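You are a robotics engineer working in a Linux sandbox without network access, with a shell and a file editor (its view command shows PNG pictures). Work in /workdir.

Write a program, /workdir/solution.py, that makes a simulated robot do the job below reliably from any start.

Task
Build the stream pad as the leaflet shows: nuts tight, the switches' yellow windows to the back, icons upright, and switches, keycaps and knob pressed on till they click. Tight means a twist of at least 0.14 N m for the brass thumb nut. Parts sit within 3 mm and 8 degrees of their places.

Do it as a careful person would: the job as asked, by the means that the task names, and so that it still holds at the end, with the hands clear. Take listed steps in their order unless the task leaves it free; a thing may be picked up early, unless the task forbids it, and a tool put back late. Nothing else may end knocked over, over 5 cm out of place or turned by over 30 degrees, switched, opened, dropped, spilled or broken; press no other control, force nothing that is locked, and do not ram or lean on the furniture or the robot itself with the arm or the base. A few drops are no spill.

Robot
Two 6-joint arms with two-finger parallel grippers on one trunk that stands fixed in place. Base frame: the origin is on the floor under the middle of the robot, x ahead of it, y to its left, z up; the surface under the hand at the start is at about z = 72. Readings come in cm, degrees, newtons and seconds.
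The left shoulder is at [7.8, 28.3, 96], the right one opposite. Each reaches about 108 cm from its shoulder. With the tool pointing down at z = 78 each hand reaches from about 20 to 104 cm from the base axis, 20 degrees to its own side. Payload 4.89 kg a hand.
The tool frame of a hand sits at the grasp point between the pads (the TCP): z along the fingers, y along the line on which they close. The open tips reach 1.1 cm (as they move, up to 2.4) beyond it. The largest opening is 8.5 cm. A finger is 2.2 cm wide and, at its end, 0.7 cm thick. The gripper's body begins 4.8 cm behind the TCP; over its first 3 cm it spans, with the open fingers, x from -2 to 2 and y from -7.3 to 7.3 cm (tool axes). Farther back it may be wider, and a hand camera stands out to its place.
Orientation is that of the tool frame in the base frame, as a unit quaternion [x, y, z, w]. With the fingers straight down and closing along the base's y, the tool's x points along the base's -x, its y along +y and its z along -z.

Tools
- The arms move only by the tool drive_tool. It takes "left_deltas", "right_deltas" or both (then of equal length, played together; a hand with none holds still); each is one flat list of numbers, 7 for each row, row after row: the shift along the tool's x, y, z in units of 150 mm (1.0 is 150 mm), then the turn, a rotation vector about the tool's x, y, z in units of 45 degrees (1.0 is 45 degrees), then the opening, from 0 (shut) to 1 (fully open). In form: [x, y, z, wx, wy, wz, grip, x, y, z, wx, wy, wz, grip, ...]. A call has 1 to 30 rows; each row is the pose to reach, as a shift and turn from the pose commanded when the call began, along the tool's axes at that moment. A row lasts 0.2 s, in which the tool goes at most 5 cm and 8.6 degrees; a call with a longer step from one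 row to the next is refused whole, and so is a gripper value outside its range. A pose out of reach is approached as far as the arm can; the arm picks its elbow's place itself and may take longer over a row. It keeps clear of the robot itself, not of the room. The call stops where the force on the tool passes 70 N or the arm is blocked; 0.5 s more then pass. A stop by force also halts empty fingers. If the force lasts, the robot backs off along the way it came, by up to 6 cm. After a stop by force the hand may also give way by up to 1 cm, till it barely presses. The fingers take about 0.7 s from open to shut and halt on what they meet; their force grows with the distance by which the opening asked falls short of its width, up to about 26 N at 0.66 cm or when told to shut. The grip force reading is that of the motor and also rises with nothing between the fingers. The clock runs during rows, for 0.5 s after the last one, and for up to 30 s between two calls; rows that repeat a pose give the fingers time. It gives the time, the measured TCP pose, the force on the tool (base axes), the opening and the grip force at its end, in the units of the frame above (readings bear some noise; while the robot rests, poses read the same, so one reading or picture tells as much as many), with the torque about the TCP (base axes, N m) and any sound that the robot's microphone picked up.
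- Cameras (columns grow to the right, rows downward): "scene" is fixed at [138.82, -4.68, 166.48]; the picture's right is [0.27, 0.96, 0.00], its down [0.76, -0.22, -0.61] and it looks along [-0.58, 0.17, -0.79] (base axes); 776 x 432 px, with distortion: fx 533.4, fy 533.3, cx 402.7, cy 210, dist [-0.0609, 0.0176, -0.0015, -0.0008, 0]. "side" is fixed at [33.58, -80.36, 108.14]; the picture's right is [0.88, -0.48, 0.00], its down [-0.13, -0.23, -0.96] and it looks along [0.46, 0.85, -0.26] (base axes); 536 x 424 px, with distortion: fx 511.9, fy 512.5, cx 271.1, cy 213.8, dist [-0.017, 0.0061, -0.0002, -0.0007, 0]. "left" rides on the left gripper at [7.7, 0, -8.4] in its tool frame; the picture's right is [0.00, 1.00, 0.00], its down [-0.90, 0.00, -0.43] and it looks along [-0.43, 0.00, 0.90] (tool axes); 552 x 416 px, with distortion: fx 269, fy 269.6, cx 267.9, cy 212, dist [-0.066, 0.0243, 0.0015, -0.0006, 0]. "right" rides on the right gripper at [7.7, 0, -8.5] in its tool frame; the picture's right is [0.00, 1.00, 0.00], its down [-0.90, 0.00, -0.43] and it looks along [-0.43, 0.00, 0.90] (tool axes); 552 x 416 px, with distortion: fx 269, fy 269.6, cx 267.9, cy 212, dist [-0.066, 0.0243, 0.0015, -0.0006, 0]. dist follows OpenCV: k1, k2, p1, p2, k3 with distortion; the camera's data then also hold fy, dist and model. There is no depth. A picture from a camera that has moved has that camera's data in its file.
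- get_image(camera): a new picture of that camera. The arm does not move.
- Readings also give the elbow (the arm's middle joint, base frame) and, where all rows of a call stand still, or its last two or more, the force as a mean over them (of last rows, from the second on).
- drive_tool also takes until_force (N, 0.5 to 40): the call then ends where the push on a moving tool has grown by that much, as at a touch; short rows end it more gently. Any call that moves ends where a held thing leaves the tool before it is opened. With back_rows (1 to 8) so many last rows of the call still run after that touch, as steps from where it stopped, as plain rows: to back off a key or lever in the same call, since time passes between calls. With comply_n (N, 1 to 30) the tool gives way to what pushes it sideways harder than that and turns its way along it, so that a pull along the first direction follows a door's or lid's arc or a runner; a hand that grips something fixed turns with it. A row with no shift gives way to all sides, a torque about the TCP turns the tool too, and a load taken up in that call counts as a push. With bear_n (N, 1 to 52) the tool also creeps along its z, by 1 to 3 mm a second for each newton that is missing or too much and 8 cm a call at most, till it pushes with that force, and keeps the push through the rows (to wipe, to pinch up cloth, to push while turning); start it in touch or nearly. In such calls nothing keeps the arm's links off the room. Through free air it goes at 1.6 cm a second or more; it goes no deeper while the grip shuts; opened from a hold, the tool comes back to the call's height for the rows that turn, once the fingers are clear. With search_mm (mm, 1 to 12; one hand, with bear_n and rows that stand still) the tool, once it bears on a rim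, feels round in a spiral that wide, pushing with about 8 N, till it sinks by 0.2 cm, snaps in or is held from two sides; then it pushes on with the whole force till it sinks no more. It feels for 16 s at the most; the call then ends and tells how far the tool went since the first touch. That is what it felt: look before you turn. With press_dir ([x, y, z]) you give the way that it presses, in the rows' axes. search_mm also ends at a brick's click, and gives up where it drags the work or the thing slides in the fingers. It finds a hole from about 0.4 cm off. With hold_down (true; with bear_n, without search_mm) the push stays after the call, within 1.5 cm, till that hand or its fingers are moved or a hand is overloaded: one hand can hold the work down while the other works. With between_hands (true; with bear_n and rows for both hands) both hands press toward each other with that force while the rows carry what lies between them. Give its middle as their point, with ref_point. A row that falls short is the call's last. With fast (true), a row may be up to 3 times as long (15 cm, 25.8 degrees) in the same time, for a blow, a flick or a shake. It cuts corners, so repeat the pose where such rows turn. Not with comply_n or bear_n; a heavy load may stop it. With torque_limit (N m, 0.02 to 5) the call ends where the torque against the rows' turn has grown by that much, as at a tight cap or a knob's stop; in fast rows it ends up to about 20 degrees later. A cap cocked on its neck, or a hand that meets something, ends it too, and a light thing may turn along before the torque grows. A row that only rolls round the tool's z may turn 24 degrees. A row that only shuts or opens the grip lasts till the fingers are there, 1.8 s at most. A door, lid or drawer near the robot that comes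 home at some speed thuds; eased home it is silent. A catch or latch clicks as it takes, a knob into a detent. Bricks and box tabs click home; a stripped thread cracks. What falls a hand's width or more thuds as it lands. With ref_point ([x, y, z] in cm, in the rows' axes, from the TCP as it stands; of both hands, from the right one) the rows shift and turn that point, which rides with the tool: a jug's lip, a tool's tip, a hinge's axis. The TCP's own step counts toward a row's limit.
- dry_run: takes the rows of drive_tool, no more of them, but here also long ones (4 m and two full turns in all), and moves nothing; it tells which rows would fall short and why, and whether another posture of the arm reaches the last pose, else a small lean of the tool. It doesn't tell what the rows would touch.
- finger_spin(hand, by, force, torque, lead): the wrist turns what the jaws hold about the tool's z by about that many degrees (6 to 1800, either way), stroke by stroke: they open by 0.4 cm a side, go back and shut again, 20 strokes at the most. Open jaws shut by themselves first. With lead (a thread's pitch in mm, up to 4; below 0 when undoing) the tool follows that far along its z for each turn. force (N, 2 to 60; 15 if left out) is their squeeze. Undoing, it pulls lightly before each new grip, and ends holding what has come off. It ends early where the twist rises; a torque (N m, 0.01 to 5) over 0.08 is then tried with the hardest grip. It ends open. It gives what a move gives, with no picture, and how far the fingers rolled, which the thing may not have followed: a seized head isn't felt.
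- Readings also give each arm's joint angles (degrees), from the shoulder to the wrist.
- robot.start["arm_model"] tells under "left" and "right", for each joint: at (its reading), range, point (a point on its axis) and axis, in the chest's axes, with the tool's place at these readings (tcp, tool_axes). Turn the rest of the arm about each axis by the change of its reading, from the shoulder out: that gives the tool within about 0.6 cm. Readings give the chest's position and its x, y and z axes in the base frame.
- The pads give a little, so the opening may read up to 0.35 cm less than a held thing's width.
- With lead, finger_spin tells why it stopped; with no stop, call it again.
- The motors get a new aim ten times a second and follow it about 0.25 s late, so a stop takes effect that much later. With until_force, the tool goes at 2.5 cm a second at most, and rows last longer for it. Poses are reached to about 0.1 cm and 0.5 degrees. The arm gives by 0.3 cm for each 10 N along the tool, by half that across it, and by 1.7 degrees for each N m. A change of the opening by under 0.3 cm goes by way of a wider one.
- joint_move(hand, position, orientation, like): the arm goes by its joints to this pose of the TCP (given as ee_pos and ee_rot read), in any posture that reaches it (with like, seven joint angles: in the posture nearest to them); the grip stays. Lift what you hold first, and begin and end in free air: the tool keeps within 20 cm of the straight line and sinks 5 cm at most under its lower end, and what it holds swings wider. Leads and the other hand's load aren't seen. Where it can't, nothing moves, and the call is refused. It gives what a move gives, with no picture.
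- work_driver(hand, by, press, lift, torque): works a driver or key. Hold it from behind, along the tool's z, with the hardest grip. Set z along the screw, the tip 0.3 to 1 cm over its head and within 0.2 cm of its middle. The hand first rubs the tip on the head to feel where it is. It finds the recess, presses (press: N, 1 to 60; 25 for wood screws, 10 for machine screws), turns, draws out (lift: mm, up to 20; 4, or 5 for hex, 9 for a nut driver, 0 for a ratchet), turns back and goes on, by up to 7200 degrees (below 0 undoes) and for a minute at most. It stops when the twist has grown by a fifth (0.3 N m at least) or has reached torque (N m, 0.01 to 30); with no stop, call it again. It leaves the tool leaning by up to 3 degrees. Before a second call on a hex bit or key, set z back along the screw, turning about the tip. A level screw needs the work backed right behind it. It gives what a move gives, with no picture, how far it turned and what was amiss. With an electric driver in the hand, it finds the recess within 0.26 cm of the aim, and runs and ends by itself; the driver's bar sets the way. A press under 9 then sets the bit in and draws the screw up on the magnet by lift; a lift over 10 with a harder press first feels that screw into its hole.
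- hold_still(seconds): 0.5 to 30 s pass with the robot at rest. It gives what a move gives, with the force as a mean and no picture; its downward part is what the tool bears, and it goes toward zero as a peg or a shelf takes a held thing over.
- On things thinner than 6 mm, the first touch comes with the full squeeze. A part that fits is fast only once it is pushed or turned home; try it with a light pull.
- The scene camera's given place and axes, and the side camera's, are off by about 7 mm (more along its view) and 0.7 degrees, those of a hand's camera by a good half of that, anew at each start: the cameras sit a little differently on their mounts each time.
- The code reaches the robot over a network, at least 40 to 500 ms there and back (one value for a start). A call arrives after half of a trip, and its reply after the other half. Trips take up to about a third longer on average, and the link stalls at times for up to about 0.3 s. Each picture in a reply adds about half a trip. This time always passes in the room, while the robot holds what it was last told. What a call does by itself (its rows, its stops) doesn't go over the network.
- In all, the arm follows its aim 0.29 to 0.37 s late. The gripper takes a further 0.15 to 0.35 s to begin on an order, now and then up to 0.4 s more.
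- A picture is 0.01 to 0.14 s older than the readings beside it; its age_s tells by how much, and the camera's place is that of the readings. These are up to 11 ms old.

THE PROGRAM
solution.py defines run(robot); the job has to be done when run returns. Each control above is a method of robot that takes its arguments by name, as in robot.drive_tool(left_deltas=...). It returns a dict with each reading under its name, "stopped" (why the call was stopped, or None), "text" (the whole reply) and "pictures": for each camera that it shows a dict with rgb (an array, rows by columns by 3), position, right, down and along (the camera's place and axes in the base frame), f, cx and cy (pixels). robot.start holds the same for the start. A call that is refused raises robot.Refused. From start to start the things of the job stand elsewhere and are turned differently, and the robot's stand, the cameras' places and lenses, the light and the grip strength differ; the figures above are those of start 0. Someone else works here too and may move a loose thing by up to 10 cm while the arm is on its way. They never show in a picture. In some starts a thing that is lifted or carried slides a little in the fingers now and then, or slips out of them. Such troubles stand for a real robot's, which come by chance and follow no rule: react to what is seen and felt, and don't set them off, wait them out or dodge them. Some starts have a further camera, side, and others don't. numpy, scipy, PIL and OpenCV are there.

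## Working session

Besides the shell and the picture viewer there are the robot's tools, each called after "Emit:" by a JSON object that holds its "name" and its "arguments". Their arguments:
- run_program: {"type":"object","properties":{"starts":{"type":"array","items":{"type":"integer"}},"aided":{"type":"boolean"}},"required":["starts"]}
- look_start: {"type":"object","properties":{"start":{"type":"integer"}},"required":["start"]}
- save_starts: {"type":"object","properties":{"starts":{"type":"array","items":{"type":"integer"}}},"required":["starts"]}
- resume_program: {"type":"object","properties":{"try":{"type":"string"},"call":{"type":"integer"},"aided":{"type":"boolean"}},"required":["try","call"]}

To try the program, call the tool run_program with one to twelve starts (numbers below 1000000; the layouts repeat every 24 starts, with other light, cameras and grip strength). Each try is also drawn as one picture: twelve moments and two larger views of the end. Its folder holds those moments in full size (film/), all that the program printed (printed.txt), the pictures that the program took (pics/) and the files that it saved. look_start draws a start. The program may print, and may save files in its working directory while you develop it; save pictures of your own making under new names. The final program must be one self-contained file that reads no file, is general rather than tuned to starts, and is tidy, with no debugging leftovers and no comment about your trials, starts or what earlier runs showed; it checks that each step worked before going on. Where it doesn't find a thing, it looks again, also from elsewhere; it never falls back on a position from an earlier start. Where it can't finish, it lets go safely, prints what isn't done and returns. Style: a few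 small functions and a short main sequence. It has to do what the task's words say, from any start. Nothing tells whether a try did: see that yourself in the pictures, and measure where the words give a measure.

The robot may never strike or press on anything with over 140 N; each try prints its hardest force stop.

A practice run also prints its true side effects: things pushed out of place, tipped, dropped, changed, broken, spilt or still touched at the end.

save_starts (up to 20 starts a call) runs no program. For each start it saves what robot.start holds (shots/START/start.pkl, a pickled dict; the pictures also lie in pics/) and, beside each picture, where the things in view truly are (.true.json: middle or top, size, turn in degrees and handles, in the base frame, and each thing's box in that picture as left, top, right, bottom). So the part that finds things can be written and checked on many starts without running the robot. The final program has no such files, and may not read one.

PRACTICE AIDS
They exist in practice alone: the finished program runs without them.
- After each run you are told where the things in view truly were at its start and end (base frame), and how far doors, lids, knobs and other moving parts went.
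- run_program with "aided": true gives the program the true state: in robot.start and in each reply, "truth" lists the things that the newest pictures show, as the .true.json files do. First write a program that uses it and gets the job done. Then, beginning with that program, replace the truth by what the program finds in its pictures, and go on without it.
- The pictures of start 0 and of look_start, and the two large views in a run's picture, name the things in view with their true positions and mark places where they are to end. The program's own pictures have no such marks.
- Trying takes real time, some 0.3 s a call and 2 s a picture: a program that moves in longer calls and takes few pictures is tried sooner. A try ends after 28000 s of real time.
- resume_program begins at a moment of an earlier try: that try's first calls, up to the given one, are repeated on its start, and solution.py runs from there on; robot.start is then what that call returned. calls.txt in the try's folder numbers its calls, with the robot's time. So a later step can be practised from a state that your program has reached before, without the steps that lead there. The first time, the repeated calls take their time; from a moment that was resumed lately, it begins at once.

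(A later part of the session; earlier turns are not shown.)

View /workdir/tmp/a.png

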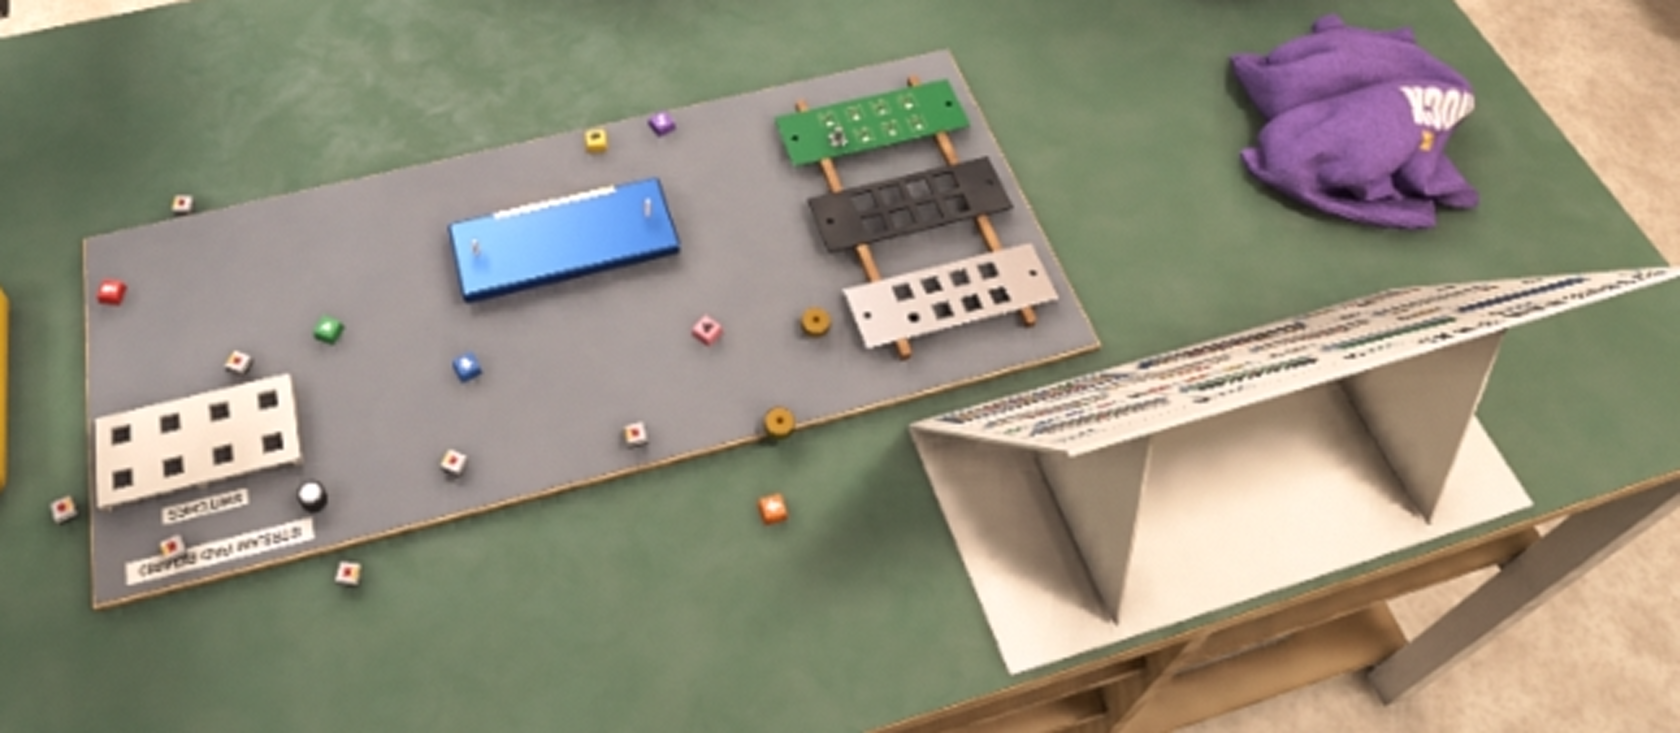

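View /workdir/tmp/b.png

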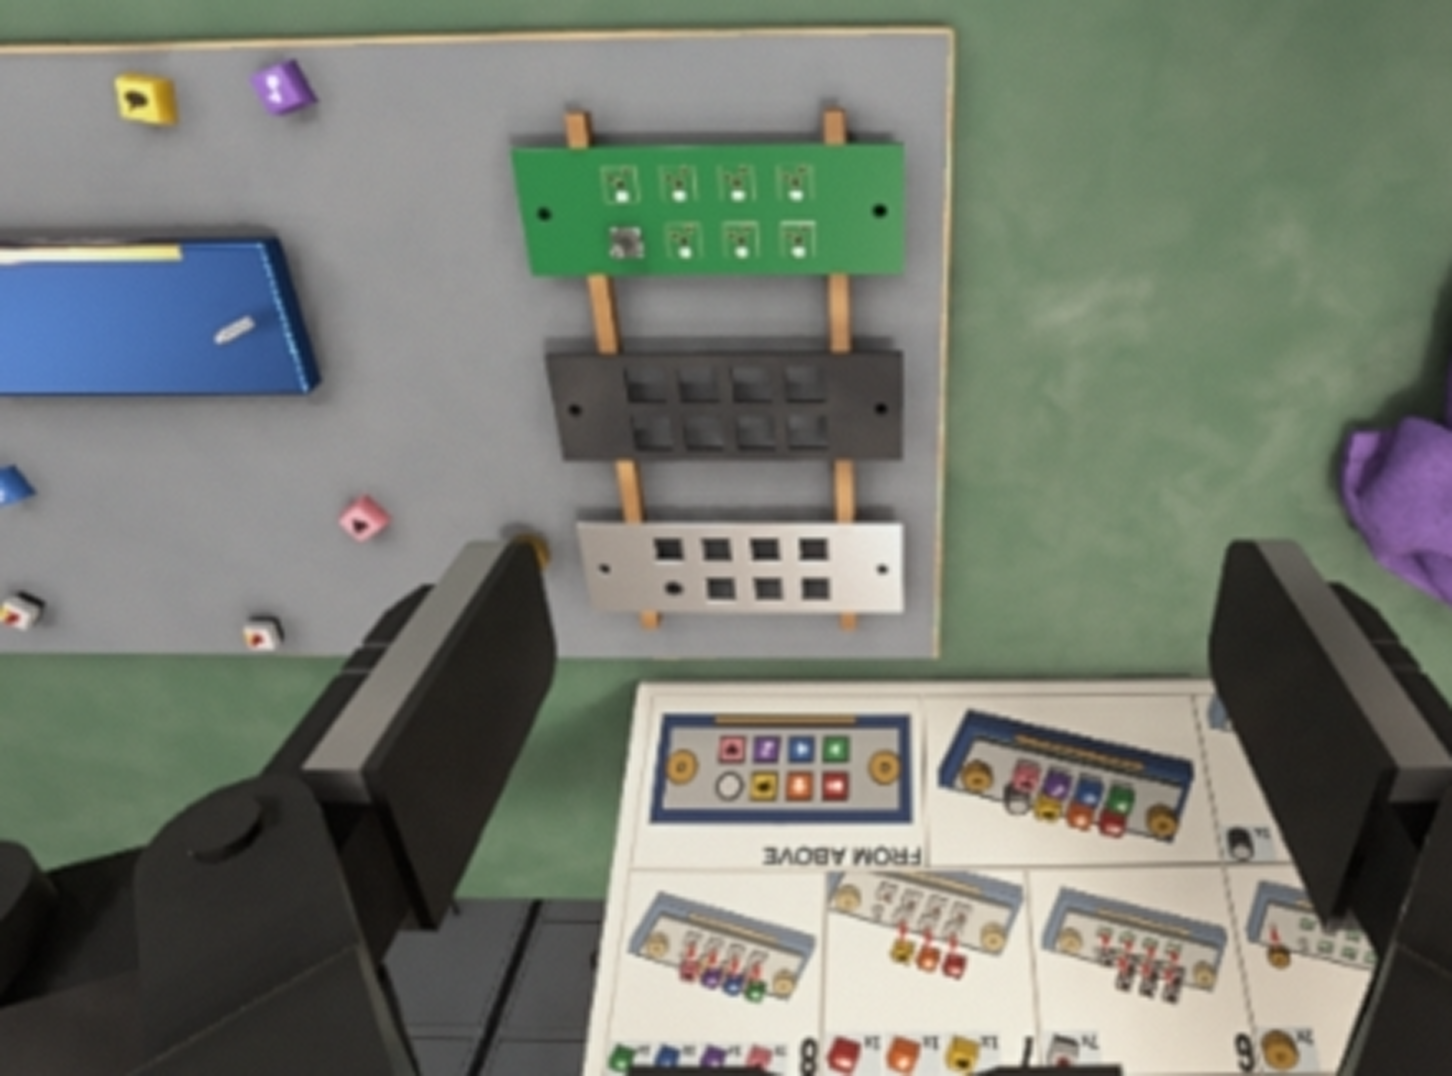

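View /workdir/tmp/c.png

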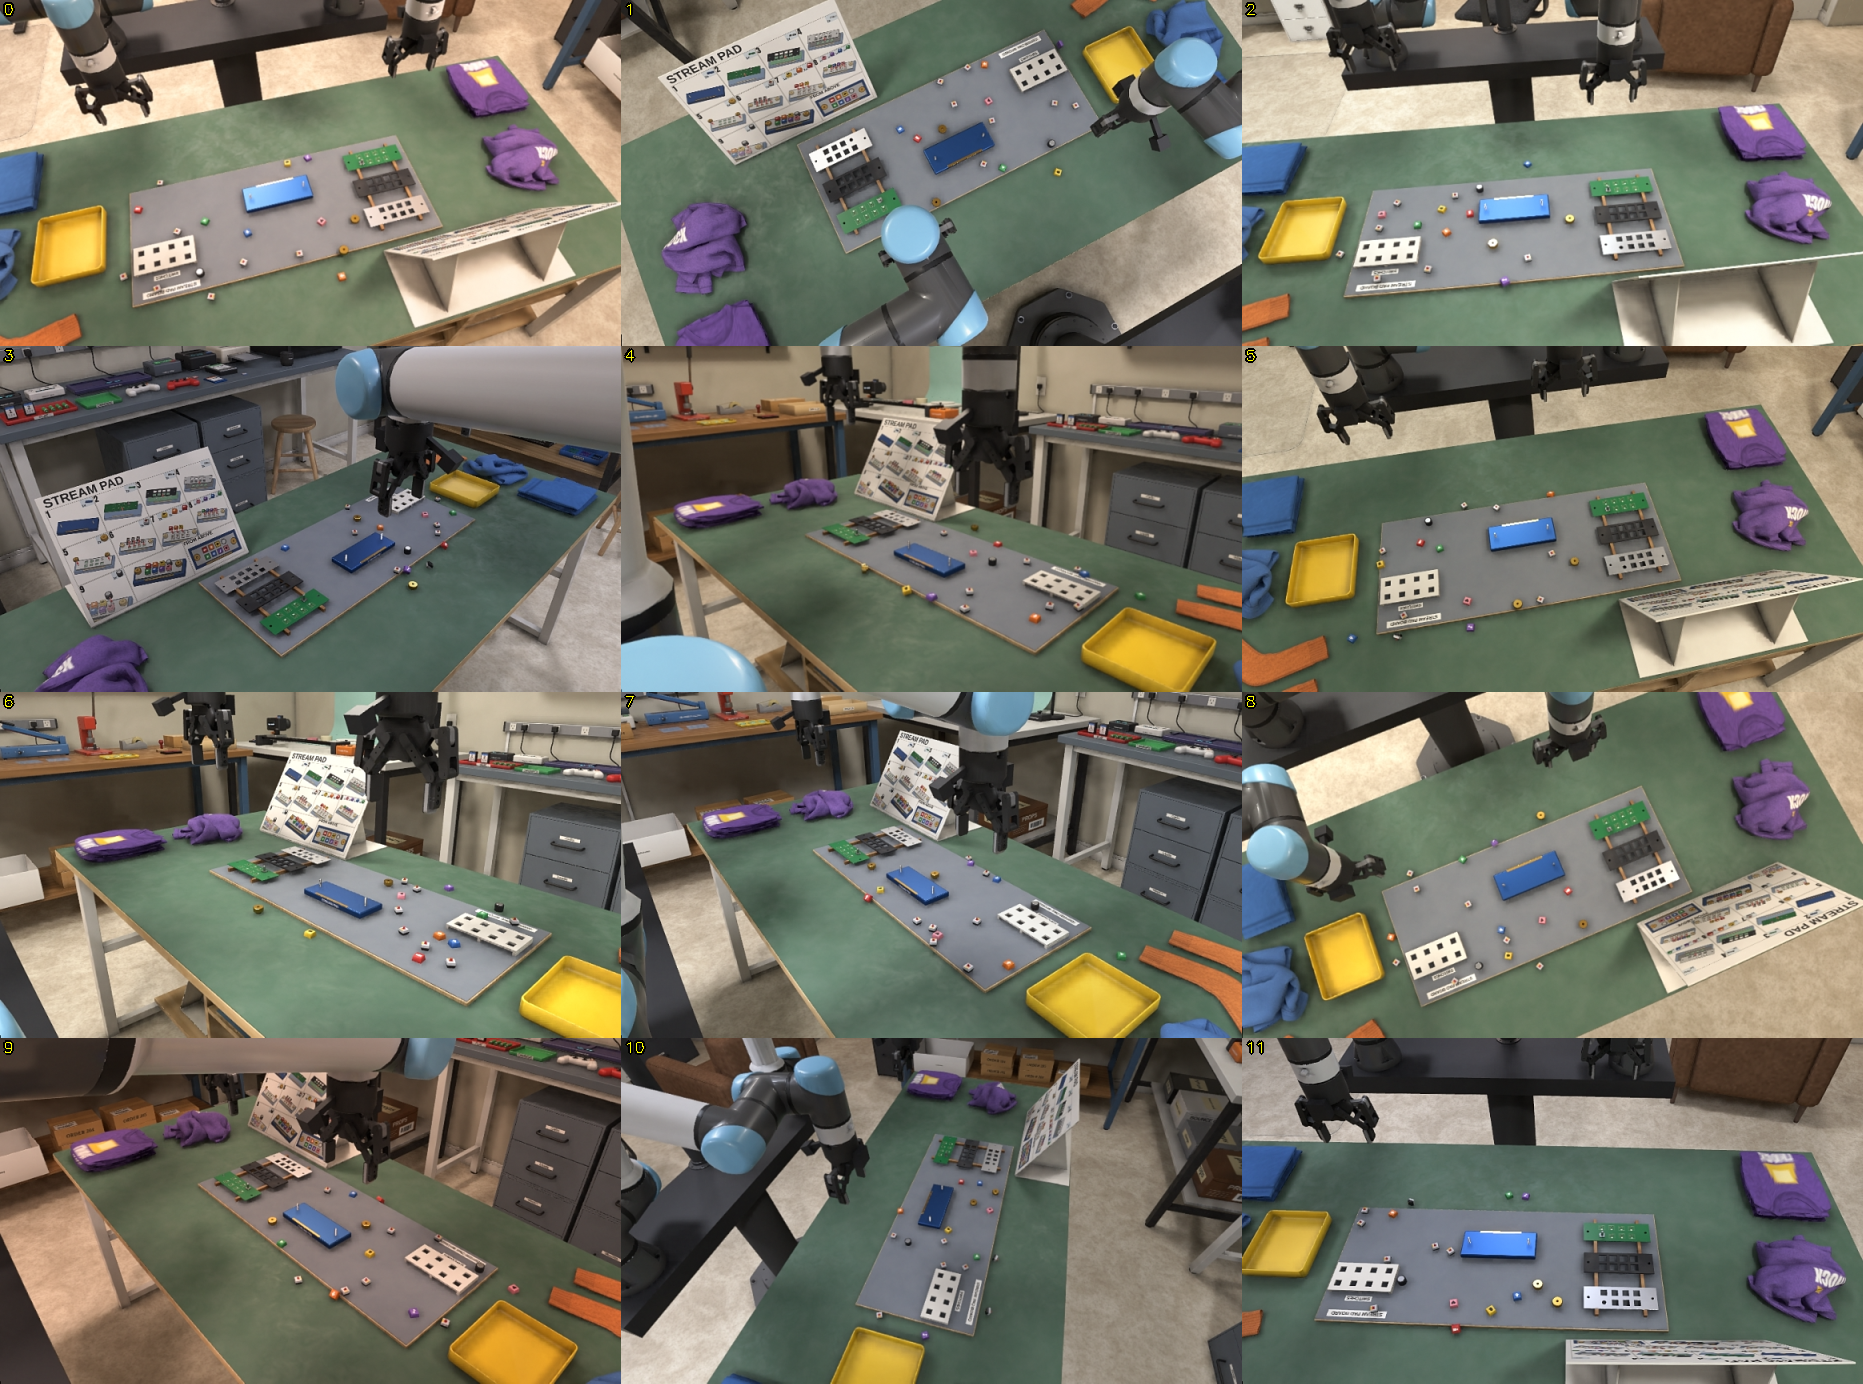

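View /workdir/tmp/d.png

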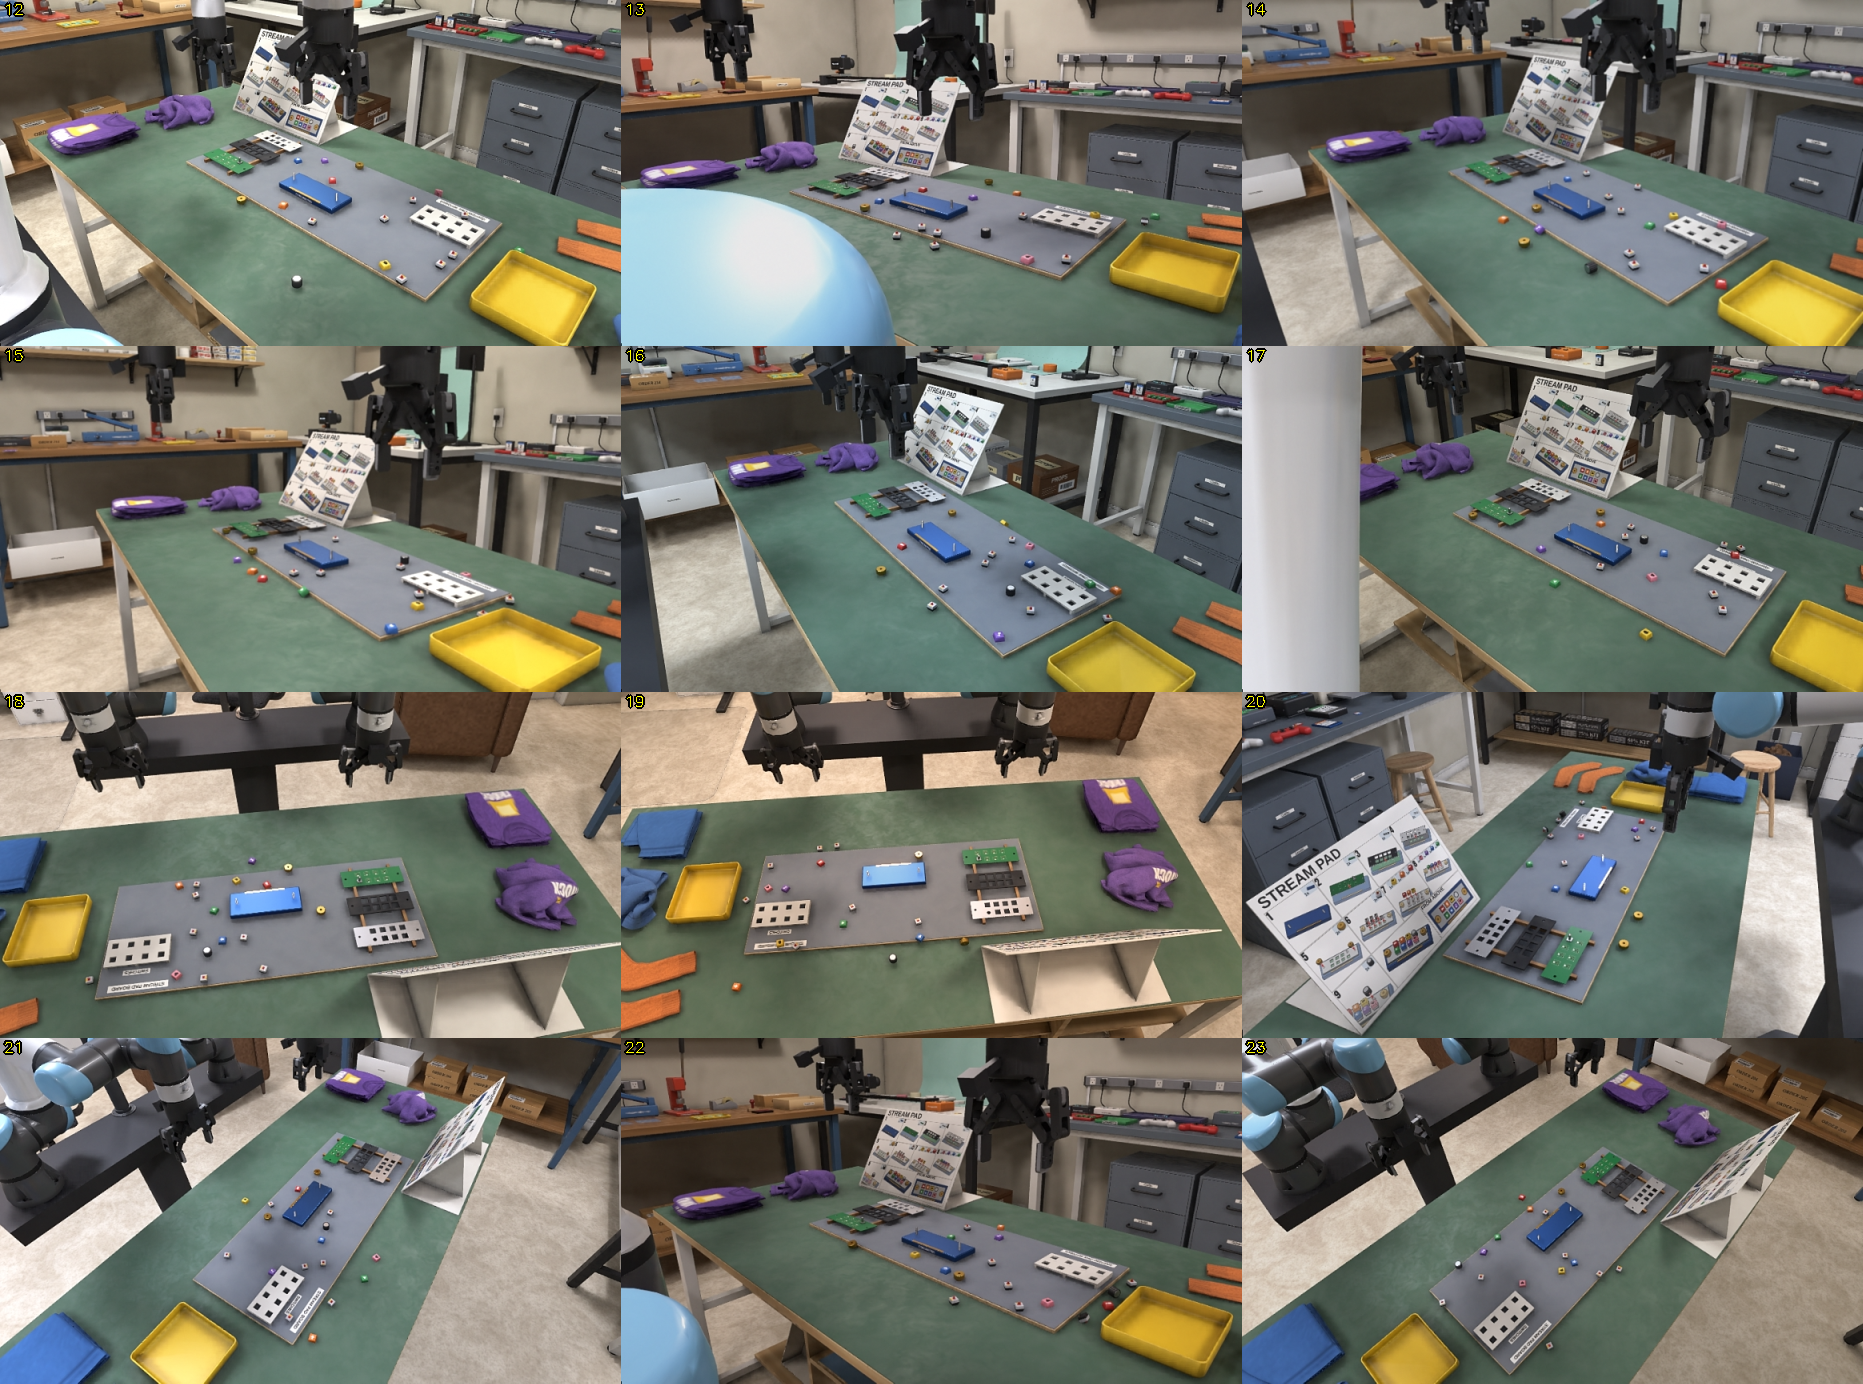

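```bash
cd /workdir; python3 -c "
import json,glob,pickle
import collections
names=collections.Counter()
for s in range(28):
    allth={}
    for f in glob.glob('shots/%d/pics/*.true.json'%s):
        for t in json.load(open(f))['things']:
            allth[(t['name'],tuple(t['centre']))]=t
    st=pickle.load(open('shots/%d/start.pkl'%s,'rb'))
    print(s,len(allth),'side' in st, st['left_ee_pos'],st['left_ee_rot'],st['right_ee_pos'],st['right_ee_rot'],st['chest position'])
    for k,t in allth.items():
        names[t['name']]+=1
        if t['name'] in('pad circuit board',) or t['tilt']>0: print('    ',t['name'],t['centre'],t['yaw'],t['tilt'],t['size'],t['foot_top_z'])
print(names)
"
```

```text
0 16 False [70.1, 36.72, 102.47] [0.0, 1.0, 0.0, 0.0] [63.8, -28.51, 99.19] [0.0, 1.0, 0.0, 0.0] [-0.01, -0.0, 95.99]
     pad circuit board [71.7, 29.5, 74.8] -90.0 0 [16.0, 5.4, 1.8] [73.9, 75.7]
1 16 False [56.61, 31.48, 100.45] [0.0, 1.0, 0.0, 0.0] [60.58, -16.31, 99.23] [0.0, 1.0, 0.0, 0.0] [0.0, -0.0, 95.99]
     pad circuit board [71.7, 39.5, 74.8] -90.0 0 [16.0, 5.4, 1.8] [73.9, 75.7]
2 16 False [68.02, 26.13, 99.8] [0.0, 1.0, 0.0, 0.0] [59.79, -26.82, 107.27] [0.0, 1.0, 0.0, 0.0] [0.02, 0.01, 95.98]
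     pad circuit board [71.7, 29.5, 74.8] -90.0 0 [16.0, 5.4, 1.8] [73.9, 75.7]
3 16 False [58.0, 15.14, 106.05] [0.0, 1.0, 0.0, 0.0] [68.51, -28.33, 105.5] [0.0, 1.0, 0.0, 0.0] [-0.0, 0.0, 95.99]
     pad circuit board [76.7, 24.5, 74.8] -90.0 0 [16.0, 5.4, 1.8] [73.9, 75.7]
     hot swap switch [66.4, -12.3, 72.7] 42.0 143 [1.6, 1.6, 1.6] [71.6, 73.8]
     red icon keycap [68.5, -22.7, 72.9] 112.0 32 [1.8, 1.8, 1.0] [72.0, 73.8]
4 16 False [67.59, 34.57, 104.68] [0.0, 1.0, 0.0, 0.0] [54.28, -23.94, 99.84] [0.0, 1.0, 0.0, 0.0] [0.01, -0.01, 95.99]
     pad circuit board [66.7, 34.5, 74.8] -90.0 0 [16.0, 5.4, 1.8] [73.9, 75.7]
     brass thumb nut [58.3, 14.3, 73.0] 56.0 90 [2.2, 2.2, 1.4] [71.6, 74.5]
     hot swap switch [76.5, -30.1, 73.8] 69.0 17 [1.6, 1.6, 1.6] [72.8, 74.8]
     yellow icon keycap [58.5, -0.2, 72.9] -126.0 23 [1.8, 1.8, 1.0] [72.0, 73.9]
5 16 False [54.94, 11.17, 105.74] [0.0, 1.0, 0.0, 0.0] [57.67, -34.03, 103.54] [0.0, 1.0, 0.0, 0.0] [-0.02, -0.0, 96.0]
     pad circuit board [66.7, 24.5, 74.8] -90.0 0 [16.0, 5.4, 1.8] [73.9, 75.7]
     hot swap switch [93.2, -36.4, 72.7] -117.0 101 [1.6, 1.6, 1.6] [71.8, 73.6]
     orange icon keycap [58.9, 6.4, 73.0] 142.0 29 [1.8, 1.8, 1.0] [72.0, 74.0]
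6 16 False [53.85, 15.53, 104.23] [0.0, 1.0, 0.0, 0.0] [57.64, -26.97, 103.07] [0.001, 1.0, 0.0, 0.0] [0.02, -0.01, 95.98]
     pad circuit board [71.7, 29.5, 74.8] -90.0 0 [16.0, 5.4, 1.8] [73.9, 75.7]
7 16 False [61.59, 29.51, 101.05] [0.0, 1.0, 0.0, 0.0] [63.12, -34.91, 99.78] [0.0, 1.0, 0.0, 0.0] [-0.02, 0.03, 95.99]
     pad circuit board [66.7, 24.5, 74.8] -90.0 0 [16.0, 5.4, 1.8] [73.9, 75.7]
     red icon keycap [58.9, -0.4, 73.0] -167.0 46 [1.8, 1.8, 1.0] [72.0, 74.0]
8 16 False [56.94, 23.8, 104.9] [0.0, 1.0, 0.0, 0.0] [62.78, -26.78, 97.6] [0.0, 1.0, 0.0, 0.0] [0.01, 0.01, 96.0]
     pad circuit board [66.7, 34.5, 74.8] -90.0 0 [16.0, 5.4, 1.8] [73.9, 75.7]
9 16 False [70.02, 28.78, 97.94] [0.0, 1.0, 0.0, 0.0] [63.9, -20.59, 103.82] [0.0, 1.0, 0.0, 0.0] [0.0, 0.01, 96.0]
     pad circuit board [71.7, 29.5, 74.8] -90.0 0 [16.0, 5.4, 1.8] [73.9, 75.7]
     red icon keycap [97.5, -0.7, 73.0] 171.0 43 [1.8, 1.8, 1.0] [72.0, 73.9]
     orange icon keycap [63.9, -18.2, 72.9] 99.0 41 [1.8, 1.8, 1.0] [72.0, 73.9]
10 16 False [55.78, 41.04, 99.93] [0.0, 1.0, 0.0, 0.0] [62.3, -14.19, 99.69] [0.0, 1.0, 0.0, 0.0] [0.0, -0.0, 96.02]
     pad circuit board [71.7, 34.5, 74.8] -90.0 0 [16.0, 5.4, 1.8] [73.9, 75.7]
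     hot swap switch [98.1, -7.9, 72.7] -14.0 101 [1.6, 1.6, 1.6] [71.8, 73.6]
     hot swap switch [99.1, -24.2, 72.7] 99.0 101 [1.6, 1.6, 1.6] [71.8, 73.6]
11 16 False [51.03, 32.06, 104.89] [0.0, 1.0, 0.0, 0.0] [69.81, -22.6, 101.27] [0.0, 1.0, 0.0, 0.0] [-0.0, 0.01, 96.0]
     pad circuit board [71.7, 34.5, 74.8] -90.0 0 [16.0, 5.4, 1.8] [73.9, 75.7]
     hot swap switch [62.4, -18.5, 72.7] 159.0 101 [1.6, 1.6, 1.6] [71.8, 73.6]
     red icon keycap [97.5, -0.4, 72.9] 101.0 41 [1.8, 1.8, 1.0] [72.0, 73.9]
12 16 False [65.25, 24.35, 96.95] [0.0, 1.0, 0.0, 0.0] [55.42, -21.48, 104.66] [0.0, 1.0, 0.0, 0.0] [0.01, -0.01, 96.0]
     pad circuit board [66.7, 24.5, 74.8] -90.0 0 [16.0, 5.4, 1.8] [73.9, 75.7]
13 16 False [46.87, 37.37, 103.35] [0.0, 1.0, 0.0, 0.0] [54.71, -12.2, 98.96] [0.001, 1.0, 0.0, 0.0] [0.0, 0.0, 96.0]
     pad circuit board [71.7, 39.5, 74.8] -90.0 0 [16.0, 5.4, 1.8] [73.9, 75.7]
     hot swap switch [97.6, -30.0, 72.7] 11.0 143 [1.6, 1.6, 1.6] [71.6, 73.8]
14 16 False [63.59, 30.78, 107.57] [0.0, 1.0, 0.0, 0.0] [59.24, -20.16, 104.68] [0.0, 1.0, 0.0, 0.0] [-0.0, -0.01, 96.0]
     pad circuit board [71.7, 39.5, 74.8] -90.0 0 [16.0, 5.4, 1.8] [73.9, 75.7]
15 16 False [51.92, 30.87, 104.52] [0.0, 1.0, 0.0, 0.0] [69.97, -24.87, 98.78] [0.0, 1.0, 0.0, 0.0] [-0.01, -0.01, 96.01]
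     pad circuit board [76.7, 44.5, 74.8] -90.0 0 [16.0, 5.4, 1.8] [73.9, 75.7]
     green icon keycap [68.7, -0.1, 72.9] -100.0 34 [1.8, 1.8, 1.0] [72.0, 73.8]
16 16 False [64.84, 32.63, 102.74] [0.0, 1.0, 0.0, 0.0] [52.3, -20.09, 107.72] [0.0, 1.0, 0.001, 0.0] [0.0, -0.01, 96.0]
     pad circuit board [71.7, 29.5, 74.8] -90.0 0 [16.0, 5.4, 1.8] [73.9, 75.7]
     yellow icon keycap [97.3, 1.1, 73.0] -91.0 43 [1.8, 1.8, 1.0] [72.0, 73.9]
17 16 False [57.92, 26.99, 105.17] [0.0, 1.0, 0.0, 0.0] [63.39, -22.66, 106.92] [0.0, 1.0, 0.0, 0.0] [0.0, -0.01, 96.0]
     pad circuit board [71.7, 29.5, 74.8] -90.0 0 [16.0, 5.4, 1.8] [73.9, 75.7]
18 16 False [61.49, 29.04, 97.39] [0.0, 1.0, 0.0, 0.0] [59.03, -28.41, 100.49] [0.001, 1.0, 0.0, 0.0] [0.01, 0.01, 96.01]
     pad circuit board [71.7, 29.5, 74.8] -90.0 0 [16.0, 5.4, 1.8] [73.9, 75.7]
19 16 False [63.02, 30.85, 101.25] [0.0, 1.0, 0.0, 0.0] [55.62, -25.75, 97.6] [0.0, 1.0, 0.0, 0.0] [-0.02, -0.0, 95.99]
     pad circuit board [66.7, 24.5, 74.8] -90.0 0 [16.0, 5.4, 1.8] [73.9, 75.7]
     brass thumb nut [93.0, 13.6, 73.0] -84.0 90 [2.2, 2.2, 1.4] [71.6, 74.5]
20 16 False [50.63, 24.05, 105.13] [0.0, 1.0, 0.0, 0.0] [59.79, -13.26, 104.85] [0.0, 1.0, 0.0, 0.0] [-0.01, 0.01, 96.01]
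     pad circuit board [66.7, 34.5, 74.8] -90.0 0 [16.0, 5.4, 1.8] [73.9, 75.7]
     hot swap switch [94.0, -12.4, 72.7] -34.0 101 [1.6, 1.6, 1.6] [71.8, 73.6]
     orange icon keycap [81.6, -32.7, 72.8] 97.0 99 [1.8, 1.8, 1.0] [71.9, 73.8]
21 16 False [62.88, 24.72, 99.94] [0.0, 1.0, 0.0, 0.0] [53.89, -15.41, 97.25] [0.0, 1.0, 0.0, 0.0] [0.03, 0.01, 96.01]
     pad circuit board [71.7, 29.5, 74.8] -90.0 0 [16.0, 5.4, 1.8] [73.9, 75.7]
22 16 False [62.41, 16.69, 105.88] [0.0, 1.0, 0.0, 0.0] [53.96, -33.8, 103.09] [0.0, 1.0, 0.0, 0.0] [-0.01, 0.0, 95.99]
     pad circuit board [71.7, 29.5, 74.8] -90.0 0 [16.0, 5.4, 1.8] [73.9, 75.7]
     brass thumb nut [63.8, 18.0, 72.9] -99.0 21 [2.2, 2.2, 1.4] [71.8, 74.0]
     hot swap switch [71.5, -38.4, 72.7] 9.0 143 [1.6, 1.6, 1.6] [71.6, 73.8]
23 16 False [61.24, 31.18, 103.8] [0.0, 1.0, 0.0, 0.0] [51.55, -22.04, 102.47] [0.0, 1.0, 0.0, 0.0] [-0.01, 0.01, 95.99]
     pad circuit board [71.7, 29.5, 74.8] -90.0 0 [16.0, 5.4, 1.8] [73.9, 75.7]
24 16 False [62.02, 32.73, 99.99] [0.0, 1.0, 0.0, 0.0] [56.54, -24.6, 98.14] [0.0, 1.0, 0.0, 0.0] [0.01, -0.01, 96.0]
     pad circuit board [71.7, 29.5, 74.8] -90.0 0 [16.0, 5.4, 1.8] [73.9, 75.7]
25 16 False [49.73, 35.65, 107.79] [0.0, 1.0, 0.0, 0.0] [67.89, -18.79, 98.38] [0.0, 1.0, 0.0, 0.0] [-0.01, 0.01, 96.0]
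     pad circuit board [71.7, 39.5, 74.8] -90.0 0 [16.0, 5.4, 1.8] [73.9, 75.7]
26 16 False [67.81, 36.86, 100.27] [0.0, 1.0, 0.0, 0.0] [63.23, -27.78, 102.36] [0.0, 1.0, 0.0, 0.0] [-0.0, 0.01, 95.99]
     pad circuit board [71.7, 29.5, 74.8] -90.0 0 [16.0, 5.4, 1.8] [73.9, 75.7]
27 16 False [53.88, 15.42, 103.66] [0.0, 1.0, 0.0, 0.0] [67.75, -35.89, 103.86] [0.0, 1.0, -0.002, 0.001] [0.02, -0.02, 96.01]
     pad circuit board [76.7, 24.5, 74.8] -90.0 0 [16.0, 5.4, 1.8] [73.9, 75.7]
     hot swap switch [66.4, -12.3, 72.7] 42.0 143 [1.6, 1.6, 1.6] [71.6, 73.8]
     red icon keycap [68.5, -22.7, 72.9] 112.0 32 [1.8, 1.8, 1.0] [72.0, 73.8]
Counter({'hot swap switch': 196, 'brass thumb nut': 56, 'pad circuit board': 28, 'plate foam': 28, 'switch plate': 28, 'red icon keycap': 28, 'orange icon keycap': 28, 'yellow icon keycap': 28, 'green icon keycap': 28})
```

```bash
cd /workdir; cat > base.py <<'E'
import numpy as np, cv2, time, pickle
from scipy.spatial.transform import Rotation as Rot
DOWN=np.diag([-1.,1,-1])
def Rz(a): return Rot.from_euler('z',a,degrees=True).as_matrix()
def Ry(a): return Rot.from_euler('y',a,degrees=True).as_matrix()
def Rx(a): return Rot.from_euler('x',a,degrees=True).as_matrix()
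class Arm:
    def __init__(s,robot,name,st):
        s.robot,s.name,s.st=robot,name,st
        s.grip=None
        st.setdefault('r',robot.start)
        s.grip=min(1,s.get('grip_width')/8.5)
    def get(s,k): return s.st['r'][s.name+'_'+k]
    @property
    def p(s): return np.array(s.get('ee_pos'))
    @property
    def R(s): return Rot.from_quat(s.get('ee_rot')).as_matrix()
    def go(s,p=None,R=None,grip=None,step=4.5,hold=0,turn=8,**kw):
        p0,R0=s.p,s.R
        p=p0 if p is None else np.array(p,float); R=R0 if R is None else R
        if grip is not None: s.grip=grip
        d=R0.T@(p-p0); w=Rot.from_matrix(R0.T@R).as_rotvec(degrees=True)
        n=int(max(1,np.ceil(np.linalg.norm(d)/step),np.ceil(np.linalg.norm(w)/turn)))
        if n+hold>30:
            s.go(p0+(p-p0)/2,R0@Rot.from_rotvec(w/2,degrees=True).as_matrix(),step=step,turn=turn,**kw)
            return s.go(p,R,step=step,hold=hold,turn=turn,**kw)
        rows=[]
        for i in list(range(1,n+1))+[n]*hold: rows+=[*(d*i/n/15),*(w*i/n/45),s.grip]
        t0=time.time()
        r=s.robot.drive_tool(**{s.name+'_deltas':[float(x) for x in rows]},**kw)
        s.st['r']=r
        print(s.name,'go',np.round(p,2),kw,'->',s.p,s.get('ee_rot'),'F',s.get('contact_force'),'M',s.get('moment'),'w',s.get('grip_width'),s.get('finger_force'),'t',r['t'],r['stopped'],list(r.get('pictures',{})))
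        extra=[l for l in r['text'].split('\n') if not l.startswith(('t:','left_','right_','chest'))]
        if extra: print('    TEXT',extra)
        return r
    def pic(s,cam=None):
        r=s.robot.get_image(camera=cam or s.name)
        return r
E
cat base.py > solution.py; cat >> solution.py <<'E'
def run(robot):
    st={}
    print(robot.start.keys(), list(robot.start.get('pictures',{})))
    print([x for x in dir(robot) if not x.startswith('_')])
    L=Arm(robot,'left',st); R=Arm(robot,'right',st)
    r=L.go([75,35,100],Ry(-30)@DOWN)
    print(r.keys()); print(r['text'])
    r=L.pic(); print(r.keys()); print(r['text']); print({k:v for k,v in r['pictures']['left'].items() if k!='rgb'})
    for p,a in (([88,35,88],-40),([94,26,90],-40),([94,44,90],-40),([92,26,79],-40),([92,44,79],-40)):
        L.go(p,Ry(a)@DOWN); L.pic()
    L.go([80,35,90],DOWN)
    for p in ([72,29.5,80],[81,29.5,79],[90,29.5,79]):
        L.go(p,DOWN); L.pic()
    L.go([70,35,100],DOWN)
    for p in ([75,-1,82],[80.5,-24.8,78],[79.2,-17.9,78],[92,-19,79],[96.5,13.2,78]):
        R.go([*p[:2],86],DOWN); R.go(p,DOWN); R.pic(); R.go([*p[:2],86],DOWN)
E
```

```text
(no output)
```

Emit:
{"name": "run_program", "arguments": {"starts": [0], "aided": true}}

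```text
start 0: the program ran to its end; ended at 44 s after 40 calls; force stops 0; side effects: none; picture: runs/003_start0/film.png
truly, at the start (base frame, cm): pad circuit board middle [71.7, 29.5, 74.8], turned -90.0 degrees; plate foam middle [80.7, 29.5, 74.1], turned -90.0 degrees; switch plate middle [89.7, 29.5, 74.0], turned -90.0 degrees; brass thumb nut middle [96.5, 13.2, 73.6], turned 162.0 degrees; brass thumb nut middle [89.1, 18.5, 73.6], turned 162.0 degrees; hot swap switch middle [88.7, -38.3, 72.8], turned 12.0 degrees; hot swap switch middle [94.2, -30.5, 73.7], turned -167.0 degrees; hot swap switch middle [80.5, -24.8, 73.7], turned 144.0 degrees; hot swap switch middle [93.0, -10.4, 73.7], turned 143.0 degrees; hot swap switch middle [63.6, -28.3, 72.8], turned 163.0 degrees; hot swap switch middle [94.4, 2.8, 73.7], turned 178.0 degrees; hot swap switch middle [98.9, -19.0, 72.8], turned -23.0 degrees; red icon keycap middle [71.1, -34.2, 73.4], turned 67.0 degrees; orange icon keycap middle [102.2, 10.9, 72.5], turned 179.0 degrees; yellow icon keycap middle [66.8, 6.3, 73.4], turned 79.0 degrees; green icon keycap middle [79.2, -17.9, 73.4], turned 143.0 degrees
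truly, at the end (base frame, cm): pad circuit board middle [71.7, 29.5, 74.8], turned -90.0 degrees; plate foam middle [80.7, 29.5, 74.1], turned -90.0 degrees; switch plate middle [89.7, 29.5, 74.0], turned -90.0 degrees; brass thumb nut middle [96.5, 13.2, 73.6], turned 162.0 degrees; brass thumb nut middle [89.1, 18.5, 73.6], turned 162.0 degrees; hot swap switch middle [88.7, -38.3, 72.8], turned 12.0 degrees; hot swap switch middle [94.2, -30.5, 73.7], turned -167.0 degrees; hot swap switch middle [75.5, -22.2, 73.7], turned 130.0 degrees; hot swap switch middle [93.0, -10.4, 73.7], turned 143.0 degrees; hot swap switch middle [63.6, -28.3, 72.8], turned 163.0 degrees; hot swap switch middle [94.4, 2.8, 73.7], turned 178.0 degrees; hot swap switch middle [98.9, -19.0, 72.8], turned -23.0 degrees; red icon keycap middle [71.1, -34.2, 73.4], turned 67.0 degrees; orange icon keycap middle [102.2, 10.9, 72.5], turned 179.0 degrees; yellow icon keycap middle [66.8, 6.3, 73.4], turned 79.0 degrees; green icon keycap middle [79.2, -17.9, 73.4], turned 143.0 degrees
, -170.0]"]
right go [ 79.2 -17.9  86. ] {} -> [ 79.21 -18.03  86.14] [0.001, 1.0, -0.001, 0.0] F [-0.9, -0.1, -0.2] M [0.0, 0.02, -0.03] w 8.5 0.2 t 33.9 None []
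    TEXT ["right joints allow a turn about the tool's z of: [160.0, -180.0]"]
right go [ 79.2 -17.9  78. ] {} -> [ 79.17 -17.83  77.84] [-0.004, 1.0, 0.0, -0.001] F [-0.1, -0.2, 0.9] M [0.02, 0.0, 0.0] w 8.5 0.0 t 35.1 None []
    TEXT ["right joints allow a turn about the tool's z of: [160.0, -180.0]"]
right go [ 79.2 -17.9  86. ] {} -> [ 79.1  -18.06  85.99] [0.001, 1.0, 0.0, -0.001] F [-0.6, -0.1, 0.8] M [0.04, 0.0, 0.01] w 8.5 0.1 t 36.5 None []
    TEXT ["right joints allow a turn about the tool's z of: [160.0, -180.0]"]
right go [ 92. -19.  86.] {} -> [ 92.02 -19.09  85.87] [0.0, 1.0, 0.0, -0.003] F [0.5, 0.0, 0.7] M [-0.02, 0.0, 0.02] w 8.5 0.1 t 37.9 None []
    TEXT ["right joints allow a turn about the tool's z of: [160.0, -180.0]"]
right go [ 92. -19.  79.] {} -> [ 92.18 -18.81  79.27] [0.0, 1.0, -0.002, 0.003] F [-0.3, -0.6, -0.3] M [-0.01, 0.02, -0.03] w 8.5 0.0 t 39.2 None []
    TEXT ["right joints allow a turn about the tool's z of: [160.0, -180.0]"]
right go [ 92. -19.  86.] {} -> [ 91.9  -18.93  85.89] [0.0, 1.0, 0.002, 0.001] F [-0.3, -0.5, -0.8] M [0.02, -0.02, 0.02] w 8.5 0.1 t 40.6 None []
    TEXT ["right joints allow a turn about the tool's z of: [160.0, -180.0]"]
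right go [96.5 13.2 86. ] {} -> [ 92.74 -12.48  85.87] [0.0, 1.0, 0.001, 0.003] F [-0.6, 0.0, -0.5] M [-0.03, -0.01, 0.01] w 8.5 0.0 t 41.8 None []
    TEXT ['right hand out of reach, approached as far as the arm can: row 2 (row 2: joint 3 at its end (1 is at the shoulder); short by 1.8 cm and 0.0 degrees)', "right joints allow a turn about the tool's z of: [160.0, -180.0]"]
right go [96.5 13.2 78. ] {} -> [ 92.65 -11.67  85.58] [0.0, 1.0, 0.003, 0.005] F [0.1, -0.4, -0.9] M [0.01, -0.02, -0.02] w 8.5 0.1 t 42.8 None []
    TEXT ['right hand out of reach, approached as far as the arm can: row 1 (row 1: joint 3 at its end (1 is at the shoulder); short by 3.0 cm and 0.0 degrees)', "right joints allow a turn about the tool's z of: [160.0, -180.0]"]
right go [96.5 13.2 86. ] {} -> [ 92.61 -11.23  85.54] [0.0, 1.0, 0.004, 0.007] F [-0.1, 0.3, 0.4] M [0.0, 0.02, 0.02] w 8.5 0.0 t 44.0 None []
    TEXT ['right hand out of reach, approached as far as the arm can: row 1 (row 1: joint 3 at its end (1 is at the shoulder); short by 3.6 cm and 0.0 degrees)', "right joints allow a turn about the tool's z of: [160.0, -180.0]"]
```

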